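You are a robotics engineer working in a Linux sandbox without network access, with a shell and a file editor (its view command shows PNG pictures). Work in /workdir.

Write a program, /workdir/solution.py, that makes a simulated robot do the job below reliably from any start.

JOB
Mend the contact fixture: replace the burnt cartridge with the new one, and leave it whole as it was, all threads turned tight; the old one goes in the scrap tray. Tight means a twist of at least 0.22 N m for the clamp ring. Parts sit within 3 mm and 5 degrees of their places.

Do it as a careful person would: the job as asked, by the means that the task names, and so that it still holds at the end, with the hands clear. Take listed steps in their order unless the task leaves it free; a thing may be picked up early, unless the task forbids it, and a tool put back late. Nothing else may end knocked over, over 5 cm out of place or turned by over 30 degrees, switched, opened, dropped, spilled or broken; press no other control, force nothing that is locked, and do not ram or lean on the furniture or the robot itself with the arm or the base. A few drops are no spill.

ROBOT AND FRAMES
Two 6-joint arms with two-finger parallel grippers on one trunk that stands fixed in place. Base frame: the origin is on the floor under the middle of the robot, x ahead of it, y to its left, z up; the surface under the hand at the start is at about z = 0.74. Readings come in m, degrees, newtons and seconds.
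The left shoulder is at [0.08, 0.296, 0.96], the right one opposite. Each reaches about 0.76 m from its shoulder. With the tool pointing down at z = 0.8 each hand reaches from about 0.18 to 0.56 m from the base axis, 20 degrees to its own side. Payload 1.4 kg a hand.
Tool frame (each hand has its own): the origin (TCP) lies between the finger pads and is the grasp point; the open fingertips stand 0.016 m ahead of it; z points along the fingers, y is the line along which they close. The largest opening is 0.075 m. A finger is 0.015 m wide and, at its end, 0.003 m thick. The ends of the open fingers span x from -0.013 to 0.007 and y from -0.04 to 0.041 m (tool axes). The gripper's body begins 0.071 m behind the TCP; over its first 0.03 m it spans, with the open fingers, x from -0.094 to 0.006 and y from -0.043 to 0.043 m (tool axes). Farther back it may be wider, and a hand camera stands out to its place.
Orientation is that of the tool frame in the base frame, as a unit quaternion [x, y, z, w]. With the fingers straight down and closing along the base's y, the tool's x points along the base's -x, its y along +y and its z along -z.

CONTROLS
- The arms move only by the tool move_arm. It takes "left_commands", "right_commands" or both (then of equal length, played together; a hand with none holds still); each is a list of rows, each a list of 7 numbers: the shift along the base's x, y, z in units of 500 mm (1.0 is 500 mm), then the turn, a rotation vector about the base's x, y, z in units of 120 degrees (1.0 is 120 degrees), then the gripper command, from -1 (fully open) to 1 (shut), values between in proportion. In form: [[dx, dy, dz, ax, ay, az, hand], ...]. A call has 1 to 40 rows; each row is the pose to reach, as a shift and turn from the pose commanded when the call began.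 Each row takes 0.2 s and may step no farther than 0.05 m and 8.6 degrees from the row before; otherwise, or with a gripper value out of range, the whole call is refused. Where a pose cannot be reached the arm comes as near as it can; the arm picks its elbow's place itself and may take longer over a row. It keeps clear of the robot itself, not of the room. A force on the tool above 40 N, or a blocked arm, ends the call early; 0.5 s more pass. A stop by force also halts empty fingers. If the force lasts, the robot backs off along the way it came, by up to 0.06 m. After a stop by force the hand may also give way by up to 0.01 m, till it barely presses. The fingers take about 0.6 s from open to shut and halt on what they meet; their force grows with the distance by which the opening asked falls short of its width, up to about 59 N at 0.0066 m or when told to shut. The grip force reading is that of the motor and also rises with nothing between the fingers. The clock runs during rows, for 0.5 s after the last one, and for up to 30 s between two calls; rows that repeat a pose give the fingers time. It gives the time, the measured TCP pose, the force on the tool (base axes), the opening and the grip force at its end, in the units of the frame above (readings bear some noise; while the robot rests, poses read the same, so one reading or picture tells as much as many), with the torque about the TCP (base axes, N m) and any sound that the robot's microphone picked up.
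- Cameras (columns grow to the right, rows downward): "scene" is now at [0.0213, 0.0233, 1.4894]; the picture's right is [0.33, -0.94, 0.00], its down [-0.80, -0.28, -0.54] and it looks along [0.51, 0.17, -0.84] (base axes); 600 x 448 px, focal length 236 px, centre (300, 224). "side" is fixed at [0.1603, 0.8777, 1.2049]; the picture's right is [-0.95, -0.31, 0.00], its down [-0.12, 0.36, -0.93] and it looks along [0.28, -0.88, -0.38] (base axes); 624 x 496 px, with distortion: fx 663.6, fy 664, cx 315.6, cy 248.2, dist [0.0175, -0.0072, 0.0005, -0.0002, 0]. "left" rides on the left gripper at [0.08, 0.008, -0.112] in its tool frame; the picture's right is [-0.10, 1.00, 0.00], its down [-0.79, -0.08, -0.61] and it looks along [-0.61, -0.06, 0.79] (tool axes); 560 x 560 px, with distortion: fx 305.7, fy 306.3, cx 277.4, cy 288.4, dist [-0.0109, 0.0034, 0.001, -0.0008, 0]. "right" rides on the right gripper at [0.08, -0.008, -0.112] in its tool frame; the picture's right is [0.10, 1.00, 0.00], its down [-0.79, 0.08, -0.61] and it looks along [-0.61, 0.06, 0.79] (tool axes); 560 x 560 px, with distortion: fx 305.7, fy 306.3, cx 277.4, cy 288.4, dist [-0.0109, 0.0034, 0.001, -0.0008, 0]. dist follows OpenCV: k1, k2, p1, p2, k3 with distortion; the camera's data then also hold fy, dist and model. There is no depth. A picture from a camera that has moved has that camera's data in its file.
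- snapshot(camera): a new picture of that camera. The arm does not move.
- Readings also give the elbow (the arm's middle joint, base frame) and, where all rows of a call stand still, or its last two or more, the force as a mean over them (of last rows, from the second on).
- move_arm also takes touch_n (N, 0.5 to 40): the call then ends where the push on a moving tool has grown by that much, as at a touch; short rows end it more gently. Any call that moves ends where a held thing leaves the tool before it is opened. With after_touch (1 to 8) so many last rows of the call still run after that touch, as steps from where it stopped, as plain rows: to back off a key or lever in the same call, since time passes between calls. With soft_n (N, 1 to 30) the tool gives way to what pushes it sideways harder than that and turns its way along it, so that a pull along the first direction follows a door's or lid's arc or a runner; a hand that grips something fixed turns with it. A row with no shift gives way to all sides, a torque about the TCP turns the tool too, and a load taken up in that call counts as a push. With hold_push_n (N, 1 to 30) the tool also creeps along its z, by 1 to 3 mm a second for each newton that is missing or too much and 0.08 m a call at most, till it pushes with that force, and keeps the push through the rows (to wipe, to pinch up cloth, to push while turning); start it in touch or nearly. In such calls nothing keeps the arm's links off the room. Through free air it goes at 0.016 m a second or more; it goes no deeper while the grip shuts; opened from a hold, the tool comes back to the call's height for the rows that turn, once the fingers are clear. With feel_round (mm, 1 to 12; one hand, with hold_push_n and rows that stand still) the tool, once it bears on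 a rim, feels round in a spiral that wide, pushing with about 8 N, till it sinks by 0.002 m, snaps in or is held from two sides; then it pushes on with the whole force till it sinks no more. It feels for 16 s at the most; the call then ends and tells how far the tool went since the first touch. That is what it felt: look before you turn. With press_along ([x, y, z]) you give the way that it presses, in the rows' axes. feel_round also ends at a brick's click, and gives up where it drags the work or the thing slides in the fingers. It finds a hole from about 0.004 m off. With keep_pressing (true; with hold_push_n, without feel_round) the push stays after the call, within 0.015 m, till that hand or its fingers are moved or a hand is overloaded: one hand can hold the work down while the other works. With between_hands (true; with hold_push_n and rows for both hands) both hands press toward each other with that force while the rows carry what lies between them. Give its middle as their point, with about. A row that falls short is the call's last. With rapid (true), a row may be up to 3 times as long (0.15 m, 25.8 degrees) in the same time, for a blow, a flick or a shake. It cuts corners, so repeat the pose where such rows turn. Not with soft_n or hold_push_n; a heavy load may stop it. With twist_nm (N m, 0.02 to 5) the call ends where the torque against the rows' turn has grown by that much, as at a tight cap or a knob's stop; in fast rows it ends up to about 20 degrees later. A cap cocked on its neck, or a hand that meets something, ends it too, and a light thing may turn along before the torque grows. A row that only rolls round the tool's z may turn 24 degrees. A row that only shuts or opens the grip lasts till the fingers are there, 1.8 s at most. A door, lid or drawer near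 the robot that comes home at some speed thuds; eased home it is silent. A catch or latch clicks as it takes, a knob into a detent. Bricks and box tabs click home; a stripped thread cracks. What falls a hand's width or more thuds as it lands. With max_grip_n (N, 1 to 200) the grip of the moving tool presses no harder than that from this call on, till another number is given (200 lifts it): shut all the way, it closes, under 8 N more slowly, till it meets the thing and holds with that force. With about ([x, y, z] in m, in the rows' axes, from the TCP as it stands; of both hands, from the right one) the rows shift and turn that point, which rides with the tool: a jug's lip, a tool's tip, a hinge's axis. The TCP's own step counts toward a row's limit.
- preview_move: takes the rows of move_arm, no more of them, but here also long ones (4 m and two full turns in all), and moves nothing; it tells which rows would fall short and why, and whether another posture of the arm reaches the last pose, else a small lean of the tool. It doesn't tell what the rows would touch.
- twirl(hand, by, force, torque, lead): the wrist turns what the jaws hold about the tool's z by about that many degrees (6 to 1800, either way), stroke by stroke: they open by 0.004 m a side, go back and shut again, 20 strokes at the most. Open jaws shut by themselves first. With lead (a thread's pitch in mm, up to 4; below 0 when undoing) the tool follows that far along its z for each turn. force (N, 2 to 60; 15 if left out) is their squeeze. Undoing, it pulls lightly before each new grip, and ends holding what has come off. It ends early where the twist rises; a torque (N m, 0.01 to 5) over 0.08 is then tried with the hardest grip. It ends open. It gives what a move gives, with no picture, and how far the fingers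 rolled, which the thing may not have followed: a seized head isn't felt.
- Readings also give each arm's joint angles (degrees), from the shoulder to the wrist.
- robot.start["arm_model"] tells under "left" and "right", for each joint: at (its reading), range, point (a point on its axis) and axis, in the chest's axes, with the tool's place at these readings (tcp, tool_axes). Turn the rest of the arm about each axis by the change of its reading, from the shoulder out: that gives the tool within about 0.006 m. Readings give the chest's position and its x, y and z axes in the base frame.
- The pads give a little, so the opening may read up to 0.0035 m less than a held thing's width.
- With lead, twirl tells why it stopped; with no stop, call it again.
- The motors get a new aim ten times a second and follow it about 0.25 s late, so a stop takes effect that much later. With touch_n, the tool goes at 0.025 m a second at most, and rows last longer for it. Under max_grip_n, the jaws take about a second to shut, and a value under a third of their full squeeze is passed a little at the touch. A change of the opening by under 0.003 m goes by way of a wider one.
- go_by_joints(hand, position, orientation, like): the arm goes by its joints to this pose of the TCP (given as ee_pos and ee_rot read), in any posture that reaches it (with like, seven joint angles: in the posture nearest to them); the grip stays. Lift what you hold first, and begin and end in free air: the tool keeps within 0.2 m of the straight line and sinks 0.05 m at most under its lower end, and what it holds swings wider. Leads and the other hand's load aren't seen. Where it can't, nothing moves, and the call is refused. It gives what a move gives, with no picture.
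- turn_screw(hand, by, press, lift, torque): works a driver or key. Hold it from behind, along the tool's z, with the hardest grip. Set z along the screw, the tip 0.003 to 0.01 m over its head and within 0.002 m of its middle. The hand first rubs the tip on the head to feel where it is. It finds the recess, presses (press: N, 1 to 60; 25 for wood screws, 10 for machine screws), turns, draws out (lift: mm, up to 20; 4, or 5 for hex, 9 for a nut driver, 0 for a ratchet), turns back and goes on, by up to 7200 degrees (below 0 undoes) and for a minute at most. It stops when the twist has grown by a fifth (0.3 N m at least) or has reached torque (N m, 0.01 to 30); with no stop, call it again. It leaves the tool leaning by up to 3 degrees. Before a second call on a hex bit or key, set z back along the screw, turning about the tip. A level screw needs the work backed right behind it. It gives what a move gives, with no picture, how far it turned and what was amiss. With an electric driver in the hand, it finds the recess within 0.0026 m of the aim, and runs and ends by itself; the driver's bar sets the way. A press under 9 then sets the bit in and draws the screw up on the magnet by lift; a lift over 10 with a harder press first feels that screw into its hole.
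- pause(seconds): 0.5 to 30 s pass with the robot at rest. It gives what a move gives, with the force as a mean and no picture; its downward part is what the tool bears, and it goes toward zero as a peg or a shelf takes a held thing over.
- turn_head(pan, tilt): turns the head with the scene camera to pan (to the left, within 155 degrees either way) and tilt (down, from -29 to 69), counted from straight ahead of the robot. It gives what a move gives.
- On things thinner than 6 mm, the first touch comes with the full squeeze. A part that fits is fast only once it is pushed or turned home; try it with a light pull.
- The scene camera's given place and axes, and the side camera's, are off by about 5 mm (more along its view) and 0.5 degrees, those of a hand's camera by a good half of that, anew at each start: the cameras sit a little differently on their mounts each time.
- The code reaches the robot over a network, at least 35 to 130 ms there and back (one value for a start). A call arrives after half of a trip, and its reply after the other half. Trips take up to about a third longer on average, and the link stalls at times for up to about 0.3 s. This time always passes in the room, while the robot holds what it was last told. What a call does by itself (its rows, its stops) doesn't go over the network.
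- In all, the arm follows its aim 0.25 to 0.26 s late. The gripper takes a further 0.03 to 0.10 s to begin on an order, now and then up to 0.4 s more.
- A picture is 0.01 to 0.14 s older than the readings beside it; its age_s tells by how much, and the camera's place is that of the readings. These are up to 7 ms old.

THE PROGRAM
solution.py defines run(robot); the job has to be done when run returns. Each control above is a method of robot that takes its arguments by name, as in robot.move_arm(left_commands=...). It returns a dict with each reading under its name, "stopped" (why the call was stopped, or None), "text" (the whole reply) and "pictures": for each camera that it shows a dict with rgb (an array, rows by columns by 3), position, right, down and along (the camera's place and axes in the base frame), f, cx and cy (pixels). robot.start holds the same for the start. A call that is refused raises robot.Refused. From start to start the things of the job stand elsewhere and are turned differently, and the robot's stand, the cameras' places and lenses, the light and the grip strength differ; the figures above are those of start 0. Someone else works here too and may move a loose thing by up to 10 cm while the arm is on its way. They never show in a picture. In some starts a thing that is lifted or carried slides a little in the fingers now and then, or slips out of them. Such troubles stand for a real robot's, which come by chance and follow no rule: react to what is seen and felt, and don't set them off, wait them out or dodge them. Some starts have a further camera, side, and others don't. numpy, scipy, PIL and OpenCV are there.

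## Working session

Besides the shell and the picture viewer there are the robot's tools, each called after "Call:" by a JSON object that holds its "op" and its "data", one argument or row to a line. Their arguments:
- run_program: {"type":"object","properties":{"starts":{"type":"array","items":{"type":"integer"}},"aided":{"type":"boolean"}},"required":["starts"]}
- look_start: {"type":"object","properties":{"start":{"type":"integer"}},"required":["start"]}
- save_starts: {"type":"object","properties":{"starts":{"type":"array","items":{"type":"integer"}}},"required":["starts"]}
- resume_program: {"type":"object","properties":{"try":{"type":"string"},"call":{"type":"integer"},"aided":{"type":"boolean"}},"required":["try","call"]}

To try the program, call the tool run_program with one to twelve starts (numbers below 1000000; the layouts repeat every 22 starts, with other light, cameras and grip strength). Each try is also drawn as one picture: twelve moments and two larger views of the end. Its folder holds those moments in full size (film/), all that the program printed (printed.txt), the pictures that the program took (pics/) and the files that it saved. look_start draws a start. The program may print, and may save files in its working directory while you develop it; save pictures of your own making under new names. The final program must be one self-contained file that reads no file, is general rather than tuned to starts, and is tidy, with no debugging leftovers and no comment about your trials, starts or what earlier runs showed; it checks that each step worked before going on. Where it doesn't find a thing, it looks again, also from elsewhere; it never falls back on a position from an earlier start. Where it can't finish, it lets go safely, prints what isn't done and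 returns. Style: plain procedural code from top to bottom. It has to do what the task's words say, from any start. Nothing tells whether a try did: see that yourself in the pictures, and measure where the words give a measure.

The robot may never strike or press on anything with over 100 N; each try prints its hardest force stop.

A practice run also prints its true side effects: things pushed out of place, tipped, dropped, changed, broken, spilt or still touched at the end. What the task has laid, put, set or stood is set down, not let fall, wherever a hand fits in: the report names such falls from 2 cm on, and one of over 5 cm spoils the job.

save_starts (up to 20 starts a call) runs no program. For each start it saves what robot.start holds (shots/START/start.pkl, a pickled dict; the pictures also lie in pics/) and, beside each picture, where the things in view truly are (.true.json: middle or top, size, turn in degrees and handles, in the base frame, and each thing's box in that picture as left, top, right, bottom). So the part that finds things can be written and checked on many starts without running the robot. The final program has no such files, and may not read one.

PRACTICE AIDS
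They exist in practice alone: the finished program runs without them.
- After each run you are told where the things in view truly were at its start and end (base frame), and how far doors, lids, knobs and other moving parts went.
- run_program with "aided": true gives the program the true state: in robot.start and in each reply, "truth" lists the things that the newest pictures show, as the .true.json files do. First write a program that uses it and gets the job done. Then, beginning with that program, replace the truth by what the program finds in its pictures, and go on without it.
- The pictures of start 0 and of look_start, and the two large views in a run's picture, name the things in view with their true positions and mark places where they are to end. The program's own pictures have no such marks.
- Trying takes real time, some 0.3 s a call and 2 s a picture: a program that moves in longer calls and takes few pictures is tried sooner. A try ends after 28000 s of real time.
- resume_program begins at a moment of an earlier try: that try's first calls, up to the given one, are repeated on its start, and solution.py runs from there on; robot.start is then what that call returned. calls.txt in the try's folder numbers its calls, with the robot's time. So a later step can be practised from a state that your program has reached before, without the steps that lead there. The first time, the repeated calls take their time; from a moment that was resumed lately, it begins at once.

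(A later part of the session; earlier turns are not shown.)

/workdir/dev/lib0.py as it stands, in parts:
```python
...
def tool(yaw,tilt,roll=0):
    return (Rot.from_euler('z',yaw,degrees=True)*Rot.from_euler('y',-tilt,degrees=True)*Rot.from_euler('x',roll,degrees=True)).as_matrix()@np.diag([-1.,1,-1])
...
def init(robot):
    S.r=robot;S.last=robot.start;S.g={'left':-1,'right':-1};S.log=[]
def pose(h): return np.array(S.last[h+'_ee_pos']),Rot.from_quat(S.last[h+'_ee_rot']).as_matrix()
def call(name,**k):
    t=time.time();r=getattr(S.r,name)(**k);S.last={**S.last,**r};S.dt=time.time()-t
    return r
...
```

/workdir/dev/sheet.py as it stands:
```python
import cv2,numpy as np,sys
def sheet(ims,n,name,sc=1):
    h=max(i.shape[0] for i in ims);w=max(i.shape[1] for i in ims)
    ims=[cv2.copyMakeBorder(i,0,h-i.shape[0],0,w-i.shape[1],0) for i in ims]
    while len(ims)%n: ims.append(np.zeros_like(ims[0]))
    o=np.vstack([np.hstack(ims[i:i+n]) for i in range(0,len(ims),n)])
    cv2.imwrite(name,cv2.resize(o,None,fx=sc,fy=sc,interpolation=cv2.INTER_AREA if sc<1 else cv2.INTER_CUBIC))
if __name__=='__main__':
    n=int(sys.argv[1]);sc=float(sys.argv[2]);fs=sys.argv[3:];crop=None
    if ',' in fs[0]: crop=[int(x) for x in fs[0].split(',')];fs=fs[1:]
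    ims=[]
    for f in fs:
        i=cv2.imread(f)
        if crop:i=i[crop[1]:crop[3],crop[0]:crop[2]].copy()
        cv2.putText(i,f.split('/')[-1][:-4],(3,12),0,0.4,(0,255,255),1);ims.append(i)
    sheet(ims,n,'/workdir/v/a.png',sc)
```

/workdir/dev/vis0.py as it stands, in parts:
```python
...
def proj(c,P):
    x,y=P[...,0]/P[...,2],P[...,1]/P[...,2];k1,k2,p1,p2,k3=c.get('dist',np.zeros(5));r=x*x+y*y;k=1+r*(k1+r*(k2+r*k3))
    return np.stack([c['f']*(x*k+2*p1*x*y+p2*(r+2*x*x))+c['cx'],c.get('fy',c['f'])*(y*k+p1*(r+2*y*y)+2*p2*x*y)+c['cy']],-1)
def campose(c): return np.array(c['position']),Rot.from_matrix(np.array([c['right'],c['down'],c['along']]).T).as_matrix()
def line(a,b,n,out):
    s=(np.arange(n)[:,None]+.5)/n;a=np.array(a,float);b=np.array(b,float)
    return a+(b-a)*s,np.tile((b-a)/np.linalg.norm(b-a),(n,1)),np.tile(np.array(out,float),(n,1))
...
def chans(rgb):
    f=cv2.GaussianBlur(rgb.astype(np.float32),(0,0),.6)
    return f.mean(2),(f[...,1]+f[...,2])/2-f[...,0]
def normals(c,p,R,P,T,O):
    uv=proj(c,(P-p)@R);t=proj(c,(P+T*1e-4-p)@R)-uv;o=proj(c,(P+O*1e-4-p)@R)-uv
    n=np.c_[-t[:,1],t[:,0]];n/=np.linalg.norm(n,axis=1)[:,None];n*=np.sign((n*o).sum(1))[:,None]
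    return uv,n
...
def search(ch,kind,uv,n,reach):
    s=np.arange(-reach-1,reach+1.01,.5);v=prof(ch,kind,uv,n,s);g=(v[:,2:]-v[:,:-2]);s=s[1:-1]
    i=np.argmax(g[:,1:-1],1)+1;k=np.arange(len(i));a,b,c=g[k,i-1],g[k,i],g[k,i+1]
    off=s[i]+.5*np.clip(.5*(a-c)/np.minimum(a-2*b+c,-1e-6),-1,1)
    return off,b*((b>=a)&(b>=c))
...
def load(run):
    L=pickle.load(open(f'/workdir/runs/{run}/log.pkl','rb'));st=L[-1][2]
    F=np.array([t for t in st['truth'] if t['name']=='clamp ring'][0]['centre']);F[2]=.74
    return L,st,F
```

```bash
cd /workdir/dev; cat > kfit.py <<'E'
from vis0 import *
import kin
d,V=pickle.load(open('/tmp/V.pkl','rb'))
J=kin.J
def axes(m,q):
    R=np.eye(3);t=np.zeros(3);A=[];P=[]
    for i,j in enumerate(J):
        a=np.array(m['axis'][j]);a=a/np.linalg.norm(a);p=np.array(m['point'][j])
        A.append(R@a);P.append(R@p+t+kin.CH)
        Ri=Rot.from_rotvec(a*np.radians(q[i]-m['at'][j])).as_matrix();t=t+R@(p-Ri@p);R=R@Ri
    return np.array(A),np.array(P)
for s in(1,2,4,5,18):
    W=[v for v in V if v['s']==s];h=W[0]['h'];m=W[0]['st']['arm_model'][h]
    Y=[];Js=[];Jc=[];Q=[];G=[]
    for v in W:
        q=np.array(v['r'][h+'_joint angles'])[J];Q.append(q);A,P=axes(m,q);pc=v['p0']+v['F']
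        Rt=Rot.from_quat(v['r'][h+'_ee_rot']).as_matrix();pt=np.array(v['r'][h+'_ee_pos'])
        # evaluate at the TCP
        dR=v['R']@v['R0'].T;ptrue=v['p']+v['F']+dR@(pt-pc)
        Y.append(np.r_[(ptrue-pt)*1e3,Rot.from_matrix(dR).as_rotvec(degrees=True)*3])
        Js.append(np.vstack([np.cross(A,pt-P).T*17.45,A.T*3]))
        Jc.append(np.block([[Rt,np.cross(Rt.T,pt-pc).T*17.45],[np.zeros((3,3)),Rt*3]]))
        com=pt-Rt@[.044,0,.15];G.append([np.cross(com-P[i],[0,0,-1])@A[i] for i in range(6)])
    Y=np.array(Y);Js=np.array(Js);Jc=np.array(Jc);Q=np.array(Q);G=np.array(G)
    dq=np.sign(np.diff(Q,axis=0,prepend=Q[:1]))
    print('start',s,'raw mean',Y.mean(0).round(1),'std',Y.std(0).round(2))
    for name,X,sig in(('off',[Js,Jc],[3]*6+[3]*3+[.3]*3),('off+sag',[Js,Jc,Js*(G-G.mean(0))[:,None]],[3]*6+[3]*3+[.3]*3+[10]*6),('off+sag+bl',[Js,Jc,Js*(G-G.mean(0))[:,None],Js*dq[:,None]],[3]*6+[3]*3+[.3]*3+[10]*6+[1]*6)):
        A=np.concatenate(X,2).reshape(-1,len(sig));y=Y.ravel()
        x=np.linalg.lstsq(np.vstack([A/.3,np.diag(1/np.array(sig))]),np.r_[y/.3,np.zeros(len(sig))],rcond=None)[0]
        print('  ',name,'res',(y-A@x).reshape(-1,6).std(0).round(2),x.round(2))
E
python3 kfit.py
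```

```text
start 1 raw mean [ 1.5 -1.8 -2.3 -9.   0.9 -1. ] std [2.59 3.19 1.32 0.45 2.85 0.72]
   off res [2.54 2.84 1.07 0.49 2.5  0.46] [ 0.63  1.1  -1.3   1.88  2.64  0.02 -3.46  0.15  0.17  0.01  0.02  0.03]
   off+sag res [2.49 2.68 0.93 0.43 2.56 0.48] [  0.62   1.04  -2.01   2.57   2.61  -0.01  -1.56   0.27   2.87   0.03   0.15   0.05  -0.    -0.16  -0.06  22.41 -45.53   0.54]
   off+sag+bl res [2.45 2.49 0.79 0.38 2.45 0.54] [  0.63   1.41  -2.12   2.47   2.63  -0.03  -1.54   0.15   0.86   0.05  -0.03   0.09   0.     0.6    0.59  19.52 -20.39   0.4   -0.18  -0.06   0.04   0.05  -0.05   0.05]
start 2 raw mean [-3.2 -4.   1.7 -1.7  1.3 -0.9] std [1.97 4.76 0.77 0.67 1.37 0.36]
   off res [1.48 4.58 0.61 0.64 1.34 0.39] [ 0.28 -0.62  0.24  0.78  0.36  0.51  1.98 -3.19 -0.07  0.03  0.26 -0.01]
   off+sag res [1.49 4.45 0.59 0.63 1.41 0.45] [  0.3   -0.81  -0.45   1.53   0.42   0.5    4.13  -3.16   3.44  -0.06   0.4    0.03   0.     1.45 -15.89  32.46 -40.67  -0.56]
   off+sag+bl res [1.27 4.14 0.66 0.79 1.63 0.4 ] [  0.25  -0.52  -0.73   1.66   0.41   0.48   4.38  -2.84   2.62  -0.05   0.27   0.02   0.     2.42  -7.31  33.84 -33.63  -1.92  -0.14   0.1    0.25   0.25  -0.09  -0.13]
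start 4 raw mean [  3.2   2.8 -10.5  -2.   13.    2.3] std [2.64 4.43 1.49 1.54 0.33 1.  ]
   off res [0.91 2.   1.77 0.65 0.3  0.42] [-1.62  1.38 -0.88  2.7  -2.28  0.04 -9.47  0.53  6.63  0.31  0.46 -0.08]
   off+sag res [0.71 1.93 0.75 0.45 0.48 0.42] [ -1.63   2.02  -0.64   2.    -2.24   0.03 -10.55   0.26   1.95   0.35   0.32  -0.07   0.    -6.99  15.07 -14.14 -20.24   0.  ]
   off+sag+bl res [0.82 1.25 0.68 0.45 0.5  0.36] [ -1.63   2.29  -1.14   2.29  -2.27   0.09  -9.05   0.2    1.92   0.31   0.27  -0.01   0.    -6.22  17.37 -16.7  -17.67  -0.47  -0.2    0.04   0.14   0.02  -0.08  -0.07]
start 5 raw mean [ 2.2 -3.8 -2.8 -4.   2.9  3.6] std [0.65 2.49 0.72 1.13 0.57 0.41]
   off res [0.47 0.98 0.74 0.44 0.31 0.38] [-0.16  0.83 -0.63  1.33  0.26 -1.57 -3.98 -1.31  0.88 -0.1  -0.12 -0.02]
   off+sag res [0.44 0.92 0.43 0.41 0.33 0.36] [-0.15  0.8  -0.94  1.8   0.23 -1.57 -3.43 -1.43  2.47 -0.06 -0.27 -0.   -0.   -1.86  1.77 12.45 16.33  0.78]
   off+sag+bl res [0.29 0.55 0.38 0.38 0.31 0.3 ] [-0.17  0.95 -1.15  1.8   0.26 -1.56 -2.61 -1.46  1.95 -0.08 -0.23  0.    0.   -1.61  0.65 12.01 10.02  0.26 -0.13 -0.02  0.02  0.01 -0.06 -0.11]
start 18 raw mean [ 0.1 -0.5 -2.   2.2 -1.   3.4] std [0.5  1.08 0.44 0.78 1.17 0.49]
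   off res [0.44 0.8  0.42 0.25 0.2  0.42] [ 0.56 -0.29  0.56 -0.43  1.58  1.31 -0.22  1.    1.94  0.23  0.02 -0.03]
   off+sag res [0.42 0.81 0.41 0.25 0.19 0.42] [ 0.57 -0.35  0.49 -0.3   1.59  1.31 -0.07  1.05  2.66  0.23  0.01 -0.03 -0.    0.4  -1.13  5.    5.65 -0.32]
   off+sag+bl res [0.3  0.42 0.36 0.25 0.21 0.24] [ 0.56 -0.12  0.35 -0.37  1.57  1.29  0.29  0.9   1.44  0.21 -0.02 -0.05 -0.    0.45  0.26  2.81  7.23 -0.56 -0.11 -0.    0.04  0.04 -0.04 -0.01]
```

```bash
cd /workdir/dev; cat >> kfit.py <<'E'
        if name=='off' and s in(1,2,4):
            for v,e,q,yy in zip(W,(y-A@x).reshape(-1,6),dq,Y):
                if s==2 or abs(e).max()>3:print('      ',yy.round(1),e.round(1),q.astype(int),v['m'][0].sum(),np.median(abs(v['m'][4])).round(2),np.percentile(abs(v['m'][4]),90).round(2),[(v['m'][0]&(v['m'][3]==k)).sum().item() for k in range(4)])
E
python3 kfit.py | grep -v off | head -50
```

```text
start 1 raw mean [ 1.5 -1.8 -2.3 -9.   0.9 -1. ] std [2.59 3.19 1.32 0.45 2.85 0.72]
       [ 2.  -4.4 -3.2 -9.1 -0.3 -2.8] [-0.5 -3.2 -0.9 -0.7 -0.5 -0.3] [ 1 -1  1 -1 -1 -1] 181 0.13 0.37 [84, 36, 32, 29]
       [-0.3 -3.7 -1.3 -8.3  1.1 -0.5] [ 1.6 -3.2  1.8  0.9 -0.3 -0.6] [ 1  1 -1  1 -1 -1] 138 0.13 0.4 [86, 29, 5, 18]
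       [10.1 12.5 -7.2 -9.6 14.4 -0.3] [11.  12.4 -2.9 -0.9 12.3  0.9] [-1 -1  1 -1 -1  1] 60 0.07 0.34 [51, 1, 2, 6]
       [ 4.7 -3.9 -1.1 -9.8 -1.1 -1. ] [ 3.1  0.7 -0.9 -1.   0.7 -0.3] [ 1  1 -1  1  1  1] 156 0.12 0.37 [51, 33, 32, 40]
start 2 raw mean [-3.2 -4.   1.7 -1.7  1.3 -0.9] std [1.97 4.76 0.77 0.67 1.37 0.36]
       [-4.6 -4.6  1.  -1.7  1.2 -0.5] [-1.3 -0.2  0.3 -0.3 -0.3  0.6] [0 0 0 0 0 0] 185 0.09 0.37 [77, 36, 32, 40]
       [-3.1 -5.   2.7 -1.4  0.8 -0.9] [-1.  -1.4  0.3  0.6 -0.5 -0. ] [-1  1 -1  1 -1 -1] 167 0.14 0.39 [87, 31, 9, 40]
       [-4.2 -5.3  0.7 -1.3  1.6 -0.9] [-0.1 -1.1 -0.  -0.2  0.   0.1] [ 1 -1  1 -1  1  1] 187 0.11 0.37 [79, 36, 32, 40]
       [-2.8 -4.1  2.7 -1.9  0.5 -1.5] [-0.8 -0.4  0.6  0.1 -0.7 -0.6] [-1  1 -1  1 -1 -1] 183 0.17 0.49 [84, 36, 23, 40]
       [-3.9 -5.   1.6 -1.   1.5 -1. ] [ 0.8 -0.7  0.1  0.3  0.1  0. ] [ 1 -1  1 -1  1  1] 159 0.1 0.32 [79, 36, 32, 12]
       [-4.1 -4.5  1.  -1.5  1.2 -1. ] [ 1.  -0.1 -0.9 -0.4  0.1 -0. ] [ 1  1 -1  1  1  1] 206 0.14 0.37 [88, 46, 32, 40]
       [-2.  -6.6  1.  -2.1  1.  -0.9] [-0.6 -2.9  0.2 -0.  -0.2  0.1] [-1 -1  1 -1 -1 -1] 185 0.12 0.39 [77, 36, 32, 40]
       [-0.5 -6.9  2.1 -1.6  0.6 -1.3] [ 1.  -2.6 -0.4  0.6 -0.2 -0.4] [ 1  1 -1  1  1  1] 188 0.19 0.44 [80, 36, 32, 40]
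       [-4.7 -2.6  1.5 -1.6  1.2 -0.3] [ 0.5  2.  -1.  -0.2  0.1  0.6] [-1 -1  1 -1  1  1] 198 0.1 0.32 [87, 39, 32, 40]
       [-4.9 -4.4  1.5 -1.4  1.2 -1.1] [ 0.1  0.2  0.7 -0.4 -0.  -0.1] [ 1 -1  1 -1  1 -1] 194 0.14 0.45 [86, 36, 32, 40]
       [-5.1 -5.1  0.7 -1.7  1.2 -0.5] [-1.5 -0.6 -0.1 -0.5 -0.2  0.5] [-1  1 -1 -1 -1 -1] 179 0.16 0.5 [71, 36, 32, 40]
       [-5.7 -1.8  2.2 -1.   1.1 -0.4] [-0.1  2.3  0.8  0.  -0.2  0.5] [-1 -1 -1  1  1  1] 190 0.11 0.37 [82, 36, 32, 40]
       [-3.  -4.2  2.6 -1.6  0.8 -1.1] [-0.4 -0.1 -0.2  0.3 -0.5 -0.2] [-1  1 -1  1 -1 -1] 177 0.12 0.43 [83, 36, 23, 35]
       [-3.3 -5.9  2.1 -1.5  1.2 -0.6] [-1.5 -3.   0.4  0.5 -0.4  0.3] [-1 -1  1 -1 -1 -1] 126 0.12 0.41 [88, 30, 8, 0]
       [-4.5 -3.8  0.5 -1.5  1.3 -1. ] [ 0.9  0.4 -0.9 -0.7  0.3 -0.1] [ 1 -1  1 -1  1  1] 209 0.19 0.44 [89, 48, 32, 40]
       [-3.6 -6.   1.1 -2.   1.1 -0.4] [-1.1 -1.2 -0.1 -0.3 -0.1  0.6] [-1 -1  1 -1 -1 -1] 171 0.08 0.33 [81, 36, 32, 22]
       [-4.3 -0.8  2.1 -1.1  1.2 -0.6] [ 2.2  2.3 -0.8 -0.1  0.2  0.2] [-1  1 -1  1  1  1] 203 0.12 0.34 [88, 43, 32, 40]
       [-2.4 -4.6  2.9 -1.6  0.6 -1.5] [-0.6 -0.9  0.1  0.5 -0.4 -0.6] [-1 -1  1 -1 -1 -1] 176 0.19 0.57 [85, 33, 18, 40]
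       [-1.7 -8.   1.5 -1.9  1.1 -1.4] [ 0.3 -4.   0.8 -0.  -0.3 -0.4] [ 1 -1  1 -1 -1  1] 182 0.1 0.36 [74, 36, 32, 40]
       [-3.7 -4.9  2.8 -1.2  1.2 -0.4] [-0.8 -1.   0.7  0.6 -0.2  0.5] [-1  1 -1  1  1  1] 176 0.13 0.37 [81, 36, 32, 27]
       [-3.7 -6.2  0.3 -1.6  1.8 -0.9] [-0.1 -2.1 -0.6 -0.4  0.2  0.1] [ 1 -1  1 -1  1  1] 172 0.15 0.45 [64, 36, 32, 40]
       [-0.9 -7.4  2.1 -1.7  0.8 -1.5] [ 0.8 -3.   0.6  0.4 -0.3 -0.6] [ 1 -1  1  1 -1 -1] 146 0.09 0.29 [78, 36, 32, 0]
       [-2.5 -5.7  2.2 -1.8  0.7 -0.7] [-0.7 -1.6  0.2  0.3 -0.4  0.2] [-1  1 -1  1 -1 -1] 188 0.14 0.38 [80, 36, 32, 40]
       [ 4.5 18.5  2.7 -4.7  8.  -1.4] [ 6.  21.6  1.5 -2.6  6.7 -0.6] [-1 -1 -1 -1 -1 -1] 43 0.14 0.34 [36, 0, 2, 5]
       [-4.4 -4.7  0.9 -1.7  1.2 -1.1] [ 0.5  0.1 -0.6 -0.6  0.1 -0.2] [ 1 -1  1 -1  1  1] 207 0.11 0.37 [88, 47, 32, 40]
       [-3.3 -4.9  2.2 -1.7  0.8 -0.7] [-0.6 -0.5  0.1  0.2 -0.4  0.3] [-1  1 -1  1 -1 -1] 189 0.11 0.32 [81, 36, 32, 40]
start 4 raw mean [  3.2   2.8 -10.5  -2.   13.    2.3] std [2.64 4.43 1.49 1.54 0.33 1.  ]
       [  1.8   0.9 -11.8  -0.4  13.4   0.7] [-0.8  2.4 -3.1  0.   0.5 -0.7] [-1 -1  1 -1 -1 -1] 149 0.1 0.28 [81, 36, 32, 0]
       [  3.6   4.2 -10.8   0.2  13.6   1.4] [-0.7  3.3 -0.8  0.4  0.5 -0.4] [ 1  1 -1  1  1  1] 152 0.11 0.38 [84, 36, 32, 0]
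       [-0.7 -4.  -6.6 -4.1 13.   3.4] [ 2.6 -2.   3.5 -0.6  0.8  0.2] [-1  1 -1  1 -1 -1] 136 0.1 0.37 [88, 31, 7, 10]
       [  6.3   2.2 -11.9  -3.4  12.9  -0.1] [ 0.4 -3.3 -0.7 -0.6  0.4 -1. ] [-1  1 -1  1  1  1] 161 0.13 0.37 [57, 32, 32, 40]
       [  1.7   1.3 -11.5  -0.6  13.3   1.7] [-0.3  3.1 -2.8 -0.1  0.4  0.2] [ 1 -1  1 -1 -1 -1] 148 0.08 0.31 [80, 36, 32, 0]
       [  2.7   3.9 -10.6   0.8  13.7   3.6] [ 0.   3.5 -0.2  1.1  0.5  1.1] [ 1 -1  1 -1 -1 -1] 149 0.11 0.54 [81, 36, 32, 0]
start 5 raw mean [ 2.2 -3.8 -2.8 -4.   2.9  3.6] std [0.65 2.49 0.72 1.13 0.57 0.41]
start 18 raw mean [ 0.1 -0.5 -2.   2.2 -1.   3.4] std [0.5  1.08 0.44 0.78 1.17 0.49]
```

```bash
cd /workdir/dev
cat > /tmp/a.py <<'E'
import sys;sys.path.insert(0,'/workdir/dev')
from vis0 import *
from sheet import sheet
L,st,F=load('004_start5');ims=[]
for tag,h,r in L:
    if tag=='g':
        print(r[h+'_gripper_width']);c=r['pictures'][h];p,R=campose(c);Rt=Rot.from_quat(r[h+'_ee_rot']).as_matrix()
        print(Rt.T@(p-r[h+'_ee_pos']),(Rt.T@R).ravel())
        ims.append(((c['rgb'][220:420,100:460,::-1]/255.)**.6*255).astype(np.uint8))
sheet([ims[0],ims[2],ims[3],ims[4]],2,'/workdir/v/a.png',2.5)
E
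python3 /tmp/a.py
```

```text
0.075
[ 0.08   -0.0081 -0.1113] [ 0.0969 -0.7885 -0.6073  0.9953  0.0761  0.06   -0.0011 -0.6103  0.7922]
0.056
[ 0.0801 -0.0077 -0.1114] [ 0.097  -0.7882 -0.6077  0.9953  0.0769  0.0592  0.     -0.6105  0.792 ]
0.0379
[ 0.0802 -0.0078 -0.1115] [ 0.0969 -0.7883 -0.6076  0.9953  0.0769  0.059   0.0002 -0.6105  0.792 ]
0.019
[ 0.0801 -0.0077 -0.1115] [ 0.0968 -0.7883 -0.6076  0.9953  0.0769  0.0589  0.0003 -0.6105  0.792 ]
0.0
[ 0.0801 -0.0077 -0.1115] [ 0.0968 -0.7883 -0.6076  0.9953  0.0769  0.0589  0.0003 -0.6105  0.792 ]
0.075
[ 0.0802 -0.0078 -0.1115] [ 0.0969 -0.7883 -0.6076  0.9953  0.0769  0.0588  0.0004 -0.6104  0.7921]
```

View /workdir/v/a.png

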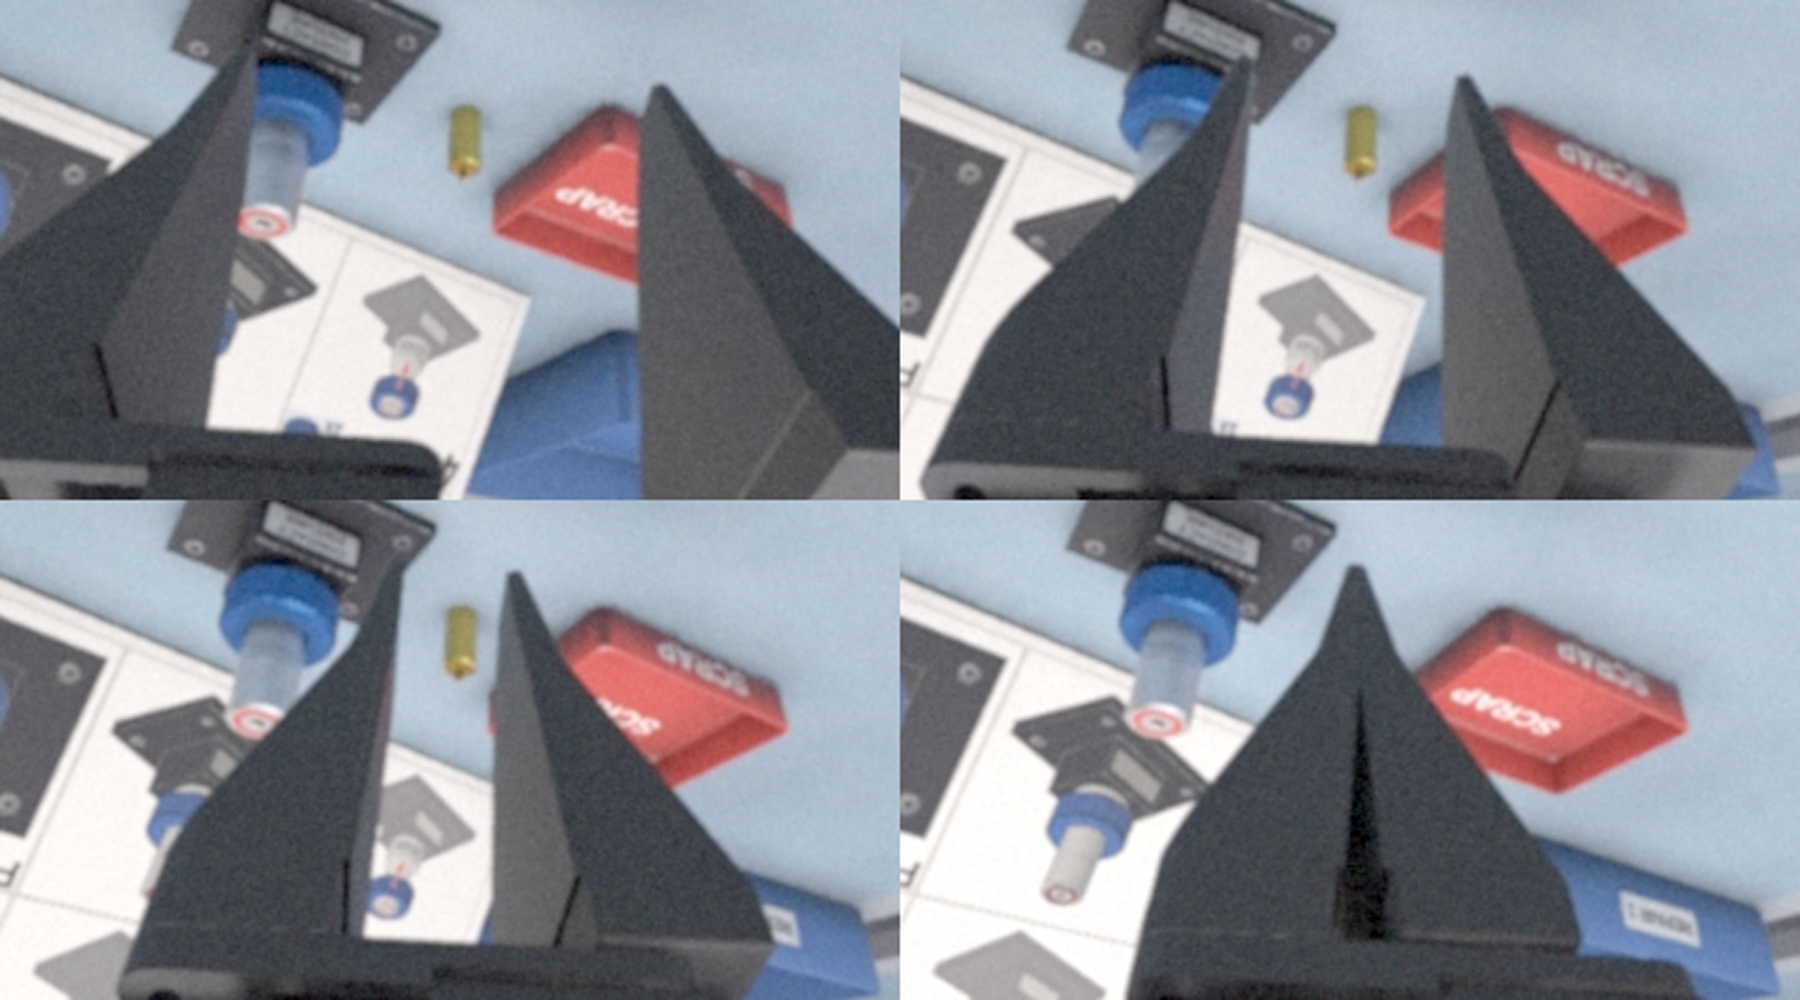

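```bash
cd /workdir/dev; cat > ffit.py <<'E'
from vis0 import *
def mount(h):
    s=1 if h=='left' else -1
    return np.array([.0801,s*.0077,-.1115]),Rot.from_matrix(np.array([[-s*.0968,-.7883,-.6076],[.9953,-s*.0769,-s*.0589],[-s*.0003,-.6105,.792]])).as_matrix()
D=dict(xt=.004,zt=.016,ya=.0025,za=.015,xf=.006,yb=.0065,zb=-.004,yc=.026,zc=-.04,xa=-.008,xb=-.03,ia=0.,ib=.0005)
def fmodel(d,w):
    G=[]
    for s in(1,-1):
        y=lambda e:s*(w/2+e)
        G.append(line((d['xt'],y(.0006),d['zt']),(d['xt'],y(.002),d['zt']),4,(0,0,1)))
        G.append(line((d['xt'],y(d['ya']),.014),(d['xf'],y(d['yb']),-.002),10,(0,s,0)))
        G.append(line((d['xf'],y(d['za']),-.016),(d['xf'],y(d['yc']),-.036),12,(0,s,0)))
        G.append(line((d['xa'],y(d['ia']),.010),(d['xb'],y(d['ib']),-.02),12,(0,-s,0)))
    return [np.vstack([g[i] for g in G]) for i in range(3)]
D['za']=.013;D['yc']=.025
def ffit(c,h,w,d,p,R,first):
    p0,R0=mount(h);ch=chans(c['rgb']);ch=(np.log(ch[0]+15)*40,ch[1]);P,T,O=fmodel(d,w);K=np.zeros(len(P))
    for reach in((14,8,4,2) if first else (3,2)):
        uv,n=normals(c,p,R,P,T,O);off,g=search(ch,K,uv,n,reach);v=g>5
        if w<.03:v&=(O[:,1]*P[:,1]>=0)
        tgt=uv+n*off[:,None]
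        def r(x):
            RR=Rot.from_rotvec(x[3:]).as_matrix()@R
            return np.r_[((proj(c,(P[v]-p-x[:3])@RR)-tgt[v])*n[v]).sum(1),(p+x[:3]-p0)/.003*.3,Rot.from_matrix(RR@R0.T).as_rotvec(degrees=True)/.3*.3]
        s=least_squares(r,np.zeros(6),loss='cauchy',f_scale=reach/4,x_scale=[1,1,1,5,5,5]);p=p+s.x[:3];R=Rot.from_rotvec(s.x[3:]).as_matrix()@R
    return p,R,(v,tgt,n,s.fun[:-6])
if __name__=='__main__':
    V=[]
    for s in range(40):
        st=pickle.load(open(f'/workdir/shots/{s}/start.pkl','rb'))
        for h in('left','right'):V.append(dict(id=(s,h),h=h,c=st['pictures'][h],w=st[h+'_gripper_width']))
    for s in(1,2,4,5,18):
        L,st,F=load(f'004_start{s}')
        for tag,h,r in L:
            if tag=='g':V.append(dict(id=(s,h),h=h,c=r['pictures'][h],w=r[h+'_gripper_width']))
    ids=sorted({v['id'] for v in V});M={i:mount(i[1]) for i in ids}
    d=dict(D);keys=[k for k in d if k not in('zb','zc')]
    for it in range(6):
        for v in V:
            p,R,v['m']=ffit(v['c'],v['h'],v['w'],d,*M[v['id']],it<3)
            if v['w']>.07:M[v['id']]=p,R
        A=[];B=[];X=[]
        for i in ids:
            p,R=M[i];p0,R0=mount(i[1]);W=[v for v in V if v['id']==i]
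            def r(x):
                dd={**d,**{k:d[k]+x[6+j] for j,k in enumerate(keys)}};RR=Rot.from_rotvec(x[3:6]).as_matrix()@R;o=[]
                for v in W:
                    m,tgt,n,res=v['m'];o.append(((proj(v['c'],(fmodel(dd,v['w'])[0][m]-p-x[:3])@RR)-tgt[m])*n[m]).sum(1))
                return np.concatenate(o+[(p+x[:3]-p0)/.002*.5,Rot.from_matrix(RR@R0.T).as_rotvec(degrees=True)/.2*.5])
            x=np.zeros(6+len(keys));r0=r(x);J=np.array([(r(x+e*1e-5)-r0)/1e-5 for e in np.eye(len(x))]).T
            w=1/np.sqrt(1+(r0/(1 if it>2 else 3))**2);w[-6:]=1;J*=w[:,None];r0=r0*w
            Q=np.linalg.qr(J[:,:6])[0];A.append(J[:,6:]-Q@(Q.T@J[:,6:]));B.append(r0-Q@(Q.T@r0));X.append((J,r0))
        A=np.vstack(A+[np.eye(len(keys))*300]);B=np.concatenate(B+[np.zeros(len(keys))]);x=np.linalg.lstsq(A,-B,rcond=None)[0]
        for j,k in enumerate(keys):d[k]+=x[j]
        for i,(J,r0) in zip(ids,X):
            y=np.linalg.lstsq(J[:,:6],-r0-J[:,6:]@x,rcond=None)[0];M[i]=M[i][0]+y[:3],Rot.from_rotvec(y[3:]).as_matrix()@M[i][1]
        e=[np.median(abs(v['m'][3])) for v in V]
        print({k:round(float(d[k])*1e3,2) for k in keys},np.median(e).round(2),max(e).round(2))
    for h in('left','right'):
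        E=np.array([np.r_[(M[i][0]-mount(h)[0])*1e3,Rot.from_matrix(M[i][1]@mount(h)[1].T).as_rotvec(degrees=True)] for i in ids if i[1]==h]);print(E.mean(0),E.std(0),abs(E).max(0))
    pickle.dump((d,M),open('/tmp/M.pkl','wb'))
    from sheet import sheet
    ims=[]
    for v in V[-12:-9]+V[5:8]:
        im=cv2.resize(((v['c']['rgb'][225:345,150:410,::-1]/255.)**.6*255).astype(np.uint8),None,fx=3,fy=3,interpolation=cv2.INTER_CUBIC);p,R=M[v['id']]
        for u in proj(v['c'],(fmodel(d,v['w'])[0]-p)@R):cv2.circle(im,tuple(np.round((u-[150,225]+.5)*3-.5).astype(int)),1,(0,0,255),-1)
        ims.append(im)
    sheet(ims,2,'/workdir/v/a.png')
E
time python3 ffit.py
```

```text
{'xt': 4.98, 'zt': 15.45, 'ya': 2.48, 'za': 7.52, 'xf': 6.22, 'yb': 4.28, 'yc': 15.99, 'xa': -11.99, 'xb': -33.82, 'ia': 0.15, 'ib': 0.35} 0.2 0.58
{'xt': 6.63, 'zt': 12.16, 'ya': 1.74, 'za': 6.55, 'xf': 7.39, 'yb': 3.99, 'yc': 14.9, 'xa': -8.48, 'xb': -32.55, 'ia': -0.28, 'ib': 0.62} 0.15 1.44
{'xt': 6.97, 'zt': 12.84, 'ya': 1.58, 'za': 6.94, 'xf': 7.62, 'yb': 4.21, 'yc': 15.26, 'xa': -8.47, 'xb': -32.93, 'ia': -0.35, 'ib': 0.55} 0.1 1.25
{'xt': 6.99, 'zt': 13.65, 'ya': 1.82, 'za': 7.22, 'xf': 7.73, 'yb': 4.29, 'yc': 15.55, 'xa': -8.99, 'xb': -33.79, 'ia': -0.37, 'ib': 0.64} nan 0.82
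{'xt': 7.0, 'zt': 13.52, 'ya': 1.85, 'za': 7.18, 'xf': 7.71, 'yb': 4.23, 'yc': 15.52, 'xa': -8.79, 'xb': -33.86, 'ia': -0.42, 'ib': 0.69} nan 0.69
{'xt': 7.09, 'zt': 13.21, 'ya': 1.74, 'za': 7.18, 'xf': 7.62, 'yb': 4.24, 'yc': 15.52, 'xa': -8.52, 'xb': -33.73, 'ia': -0.46, 'ib': 0.67} 0.1 0.31
[ 0.1397  0.4121 -1.0415 -0.1071 -0.0037  0.1081] [3.5934 2.6867 7.5898 0.5985 0.2343 0.7094] [14.4211 13.9084 44.7328  3.7106  1.0881  4.2217]
[-0.1543  0.3501 -0.5082 -0.0074 -0.0094  0.021 ] [2.2495 1.885  2.45   0.1366 0.1378 0.1387] [5.7033 4.3293 5.7644 0.3539 0.2643 0.3673]
numpy/_core/fromnumeric.py:3860: RuntimeWarning: Mean of empty slice.
  return _methods._mean(a, axis=axis, dtype=dtype,
numpy/_core/_methods.py:144: RuntimeWarning: invalid value encountered in scalar divide
  ret = ret.dtype.type(ret / rcount)

real	0m31.694s
user	0m31.408s
sys	0m0.499s
```

View /workdir/v/a.png

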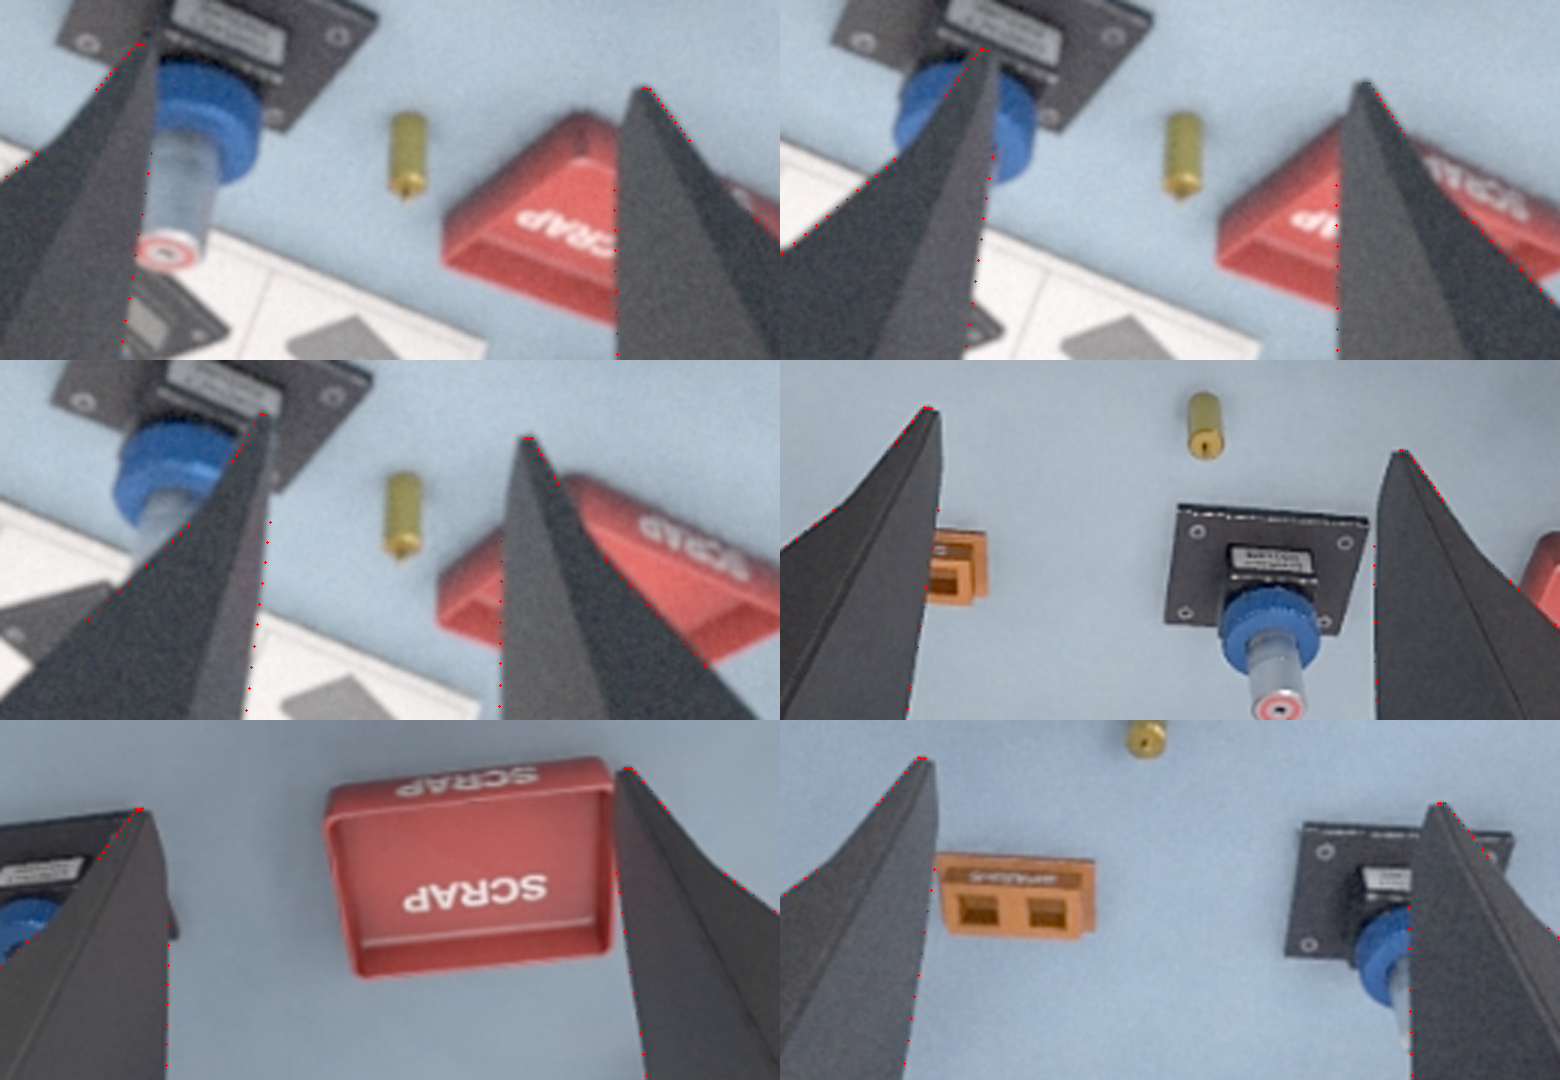

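```bash
cd /workdir
cat dev/lib0.py - > solution.py <<'E'
def run(robot):
    init(robot);h='right';F=np.array([.48,-.05,0]);out=open('out.txt','w')
    C=list(pose(h))
    def path(L,**k):
        rows=[list((p-C[0])/.5)+list(Rot.from_matrix(R@C[1].T).as_rotvec(degrees=True)/120)+[-1] for p,R in L]
        r=call('move_arm',right_commands=[[float(x) for x in w] for w in rows],**k);C[:]=L[-1];return r
    def to(p,R):
        w=Rot.from_matrix(R@C[1].T).as_rotvec(degrees=True);n=int(max(1,np.ceil(np.linalg.norm(p-C[0])/.03),np.ceil(np.linalg.norm(w)/6)))
        return [(C[0]+(p-C[0])*(i+1)/n,Rot.from_rotvec(w*(i+1)/n,degrees=True).as_matrix()@C[1]) for i in range(n)]
    def err():
        p,R=pose(h);return np.r_[(p-C[0])*1e3,Rot.from_matrix(R@C[1].T).as_rotvec(degrees=True)]
    rng=np.random.default_rng(1);R=tool(30,22);P=F+[-.05,0,.89]
    path(to(P,R))
    for mode in('plain','hold','d1','d2','spiral'):
        E=[]
        for i in range(7):
            p=P+rng.uniform(-.02,.02,3);L=to(p,R)
            if mode=='hold':L+=[(p,R)]*8
            dv=np.array([1,-.3,1.])*1e-3;wv=np.array([.15,.15,.15])
            if mode in('d1','d2'):
                for k,a in enumerate([4,3.3,2.7,2.2,1.7,1.3,.9,.5]):
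                    s=a*(-1)**k;L+=[(p+dv*s,Rot.from_rotvec(wv*s,degrees=True).as_matrix()@R)]*(1 if mode=='d1' else 2)
                L+=[(p,R)]
            if mode=='spiral':
                for k in range(20):
                    a=4*(1-k/20);t=k*np.pi/2
                    L+=[(p+a*1e-3*np.array([np.cos(t)*.7,np.sin(t)*.7,np.sin(t+1)]),Rot.from_rotvec(a*.2*np.array([np.sin(t),np.cos(t),np.cos(t+1)]),degrees=True).as_matrix()@R)]
                L+=[(p,R)]
            path(L);E.append(err())
        print(mode,np.mean(E,0).round(2),np.std(E,0).round(2),file=out)
    for ax in range(3):
        o=[];p0=pose(h)[0]
        for s in [1]*7+[-1]*9:
            d=np.zeros(3);d[ax]=s*.0007;path([(C[0]+d,R)]);o.append((pose(h)[0]-p0)*1e3)
        print(ax,np.array(o).T.round(1),file=out)
    out.close()
E
```

```text
(no output)
```

Call:
{"op": "run_program", "data": {
  "starts": [1]
}}

```text
start 1: the program ran to its end; ended at 153 s after 84 calls; force stops 0; side effects: none; picture: runs/005_start1/film.png
truly, at the start (base frame, m): new cartridge middle [0.541, -0.167, 0.76], turned 122.0 degrees; guide barrel middle [0.48, -0.05, 0.814], turned -90.0 degrees; clamp ring middle [0.48, -0.05, 0.79], turned -90.0 degrees; scrap tray top [0.49, 0.15, 0.744], turned -90.0 degrees; scrap tray middle [0.49, 0.15, 0.754], turned -90.0 degrees; spares holder middle [0.49, -0.23, 0.749], turned -90.0 degrees
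truly, at the end (base frame, m): new cartridge middle [0.541, -0.167, 0.76], turned 122.0 degrees; guide barrel middle [0.48, -0.05, 0.814], turned -90.0 degrees; clamp ring middle [0.48, -0.05, 0.79], turned -90.0 degrees; scrap tray top [0.49, 0.15, 0.744], turned -90.0 degrees; spares holder middle [0.49, -0.23, 0.749], turned -90.0 degrees; scrap tray middle [0.49, 0.15, 0.754], turned -90.0 degrees; leaflet middle [0.759, -0.022, 0.873], turned -99.0 degrees
```

```bash
cd /workdir; cat $(ls -d runs/* | tail -1)/out.txt
```

```text
plain [-0.13  0.16 -1.61 -0.12  0.26 -0.24] [1.59 0.91 1.76 0.2  0.23 0.19]
hold [-0.05 -0.07 -0.53  0.08  0.12 -0.19] [0.69 0.36 2.45 0.28 0.37 0.21]
d1 [-0.02 -0.31 -0.81  0.03  0.14 -0.06] [0.32 0.52 0.86 0.12 0.14 0.06]
d2 [-0.09 -0.62 -0.1   0.12  0.1  -0.01] [0.52 0.73 0.94 0.1  0.1  0.09]
spiral [-0.41 -0.36 -0.38 -0.08  0.11  0.01] [0.17 0.61 1.26 0.1  0.08 0.09]
0 [[ 0.2  0.8  1.4  3.   2.8  3.4  5.2  5.2  5.   3.2  3.1  2.   0.7  0.7 -0.6 -1.8]
 [-0.2  0.8  0.3  0.8  1.6  1.1  1.5  1.3  1.4  0.5  0.5  0.7  0.7 -0.1 -0.3 -1. ]
 [-0.1  1.4  1.5  1.7  1.5  2.   1.4  1.3  1.2 -0.8 -1.1 -1.9 -2.9 -2.8 -2.4 -3. ]]
1 [[ 0.1 -0.3 -0.7  0.   0.1  0.9  0.9  1.   1.   1.1  1.2  1.3  0.2  0.3 -1.  -0.7]
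 [-0.2  0.5  1.9  2.2  3.9  5.   5.1  4.9  4.9  4.6  4.5  3.2  2.2  2.1  1.   0.5]
 [-0.2 -0.2  0.   1.4  2.1  3.3  3.4  3.5  3.4  3.8  3.4  3.3  1.7  1.5  0.3  0.1]]
2 [[ 0.4  0.3  0.3 -0.2 -0.1  0.6  0.7  0.2  0.5  0.5  0.6  1.   0.9  1.2  1.1  0.5]
 [-0.3 -0.3 -0.4 -0.7 -0.7  0.1 -0.1 -0.1 -0.7 -0.7 -0.3  0.1 -0.7  0.   0.   0. ]
 [ 0.6  1.2  0.9  0.9  0.9  3.1  2.8  2.9  2.9  3.   3.   3.6  2.3  1.9  2.   0.5]]
```

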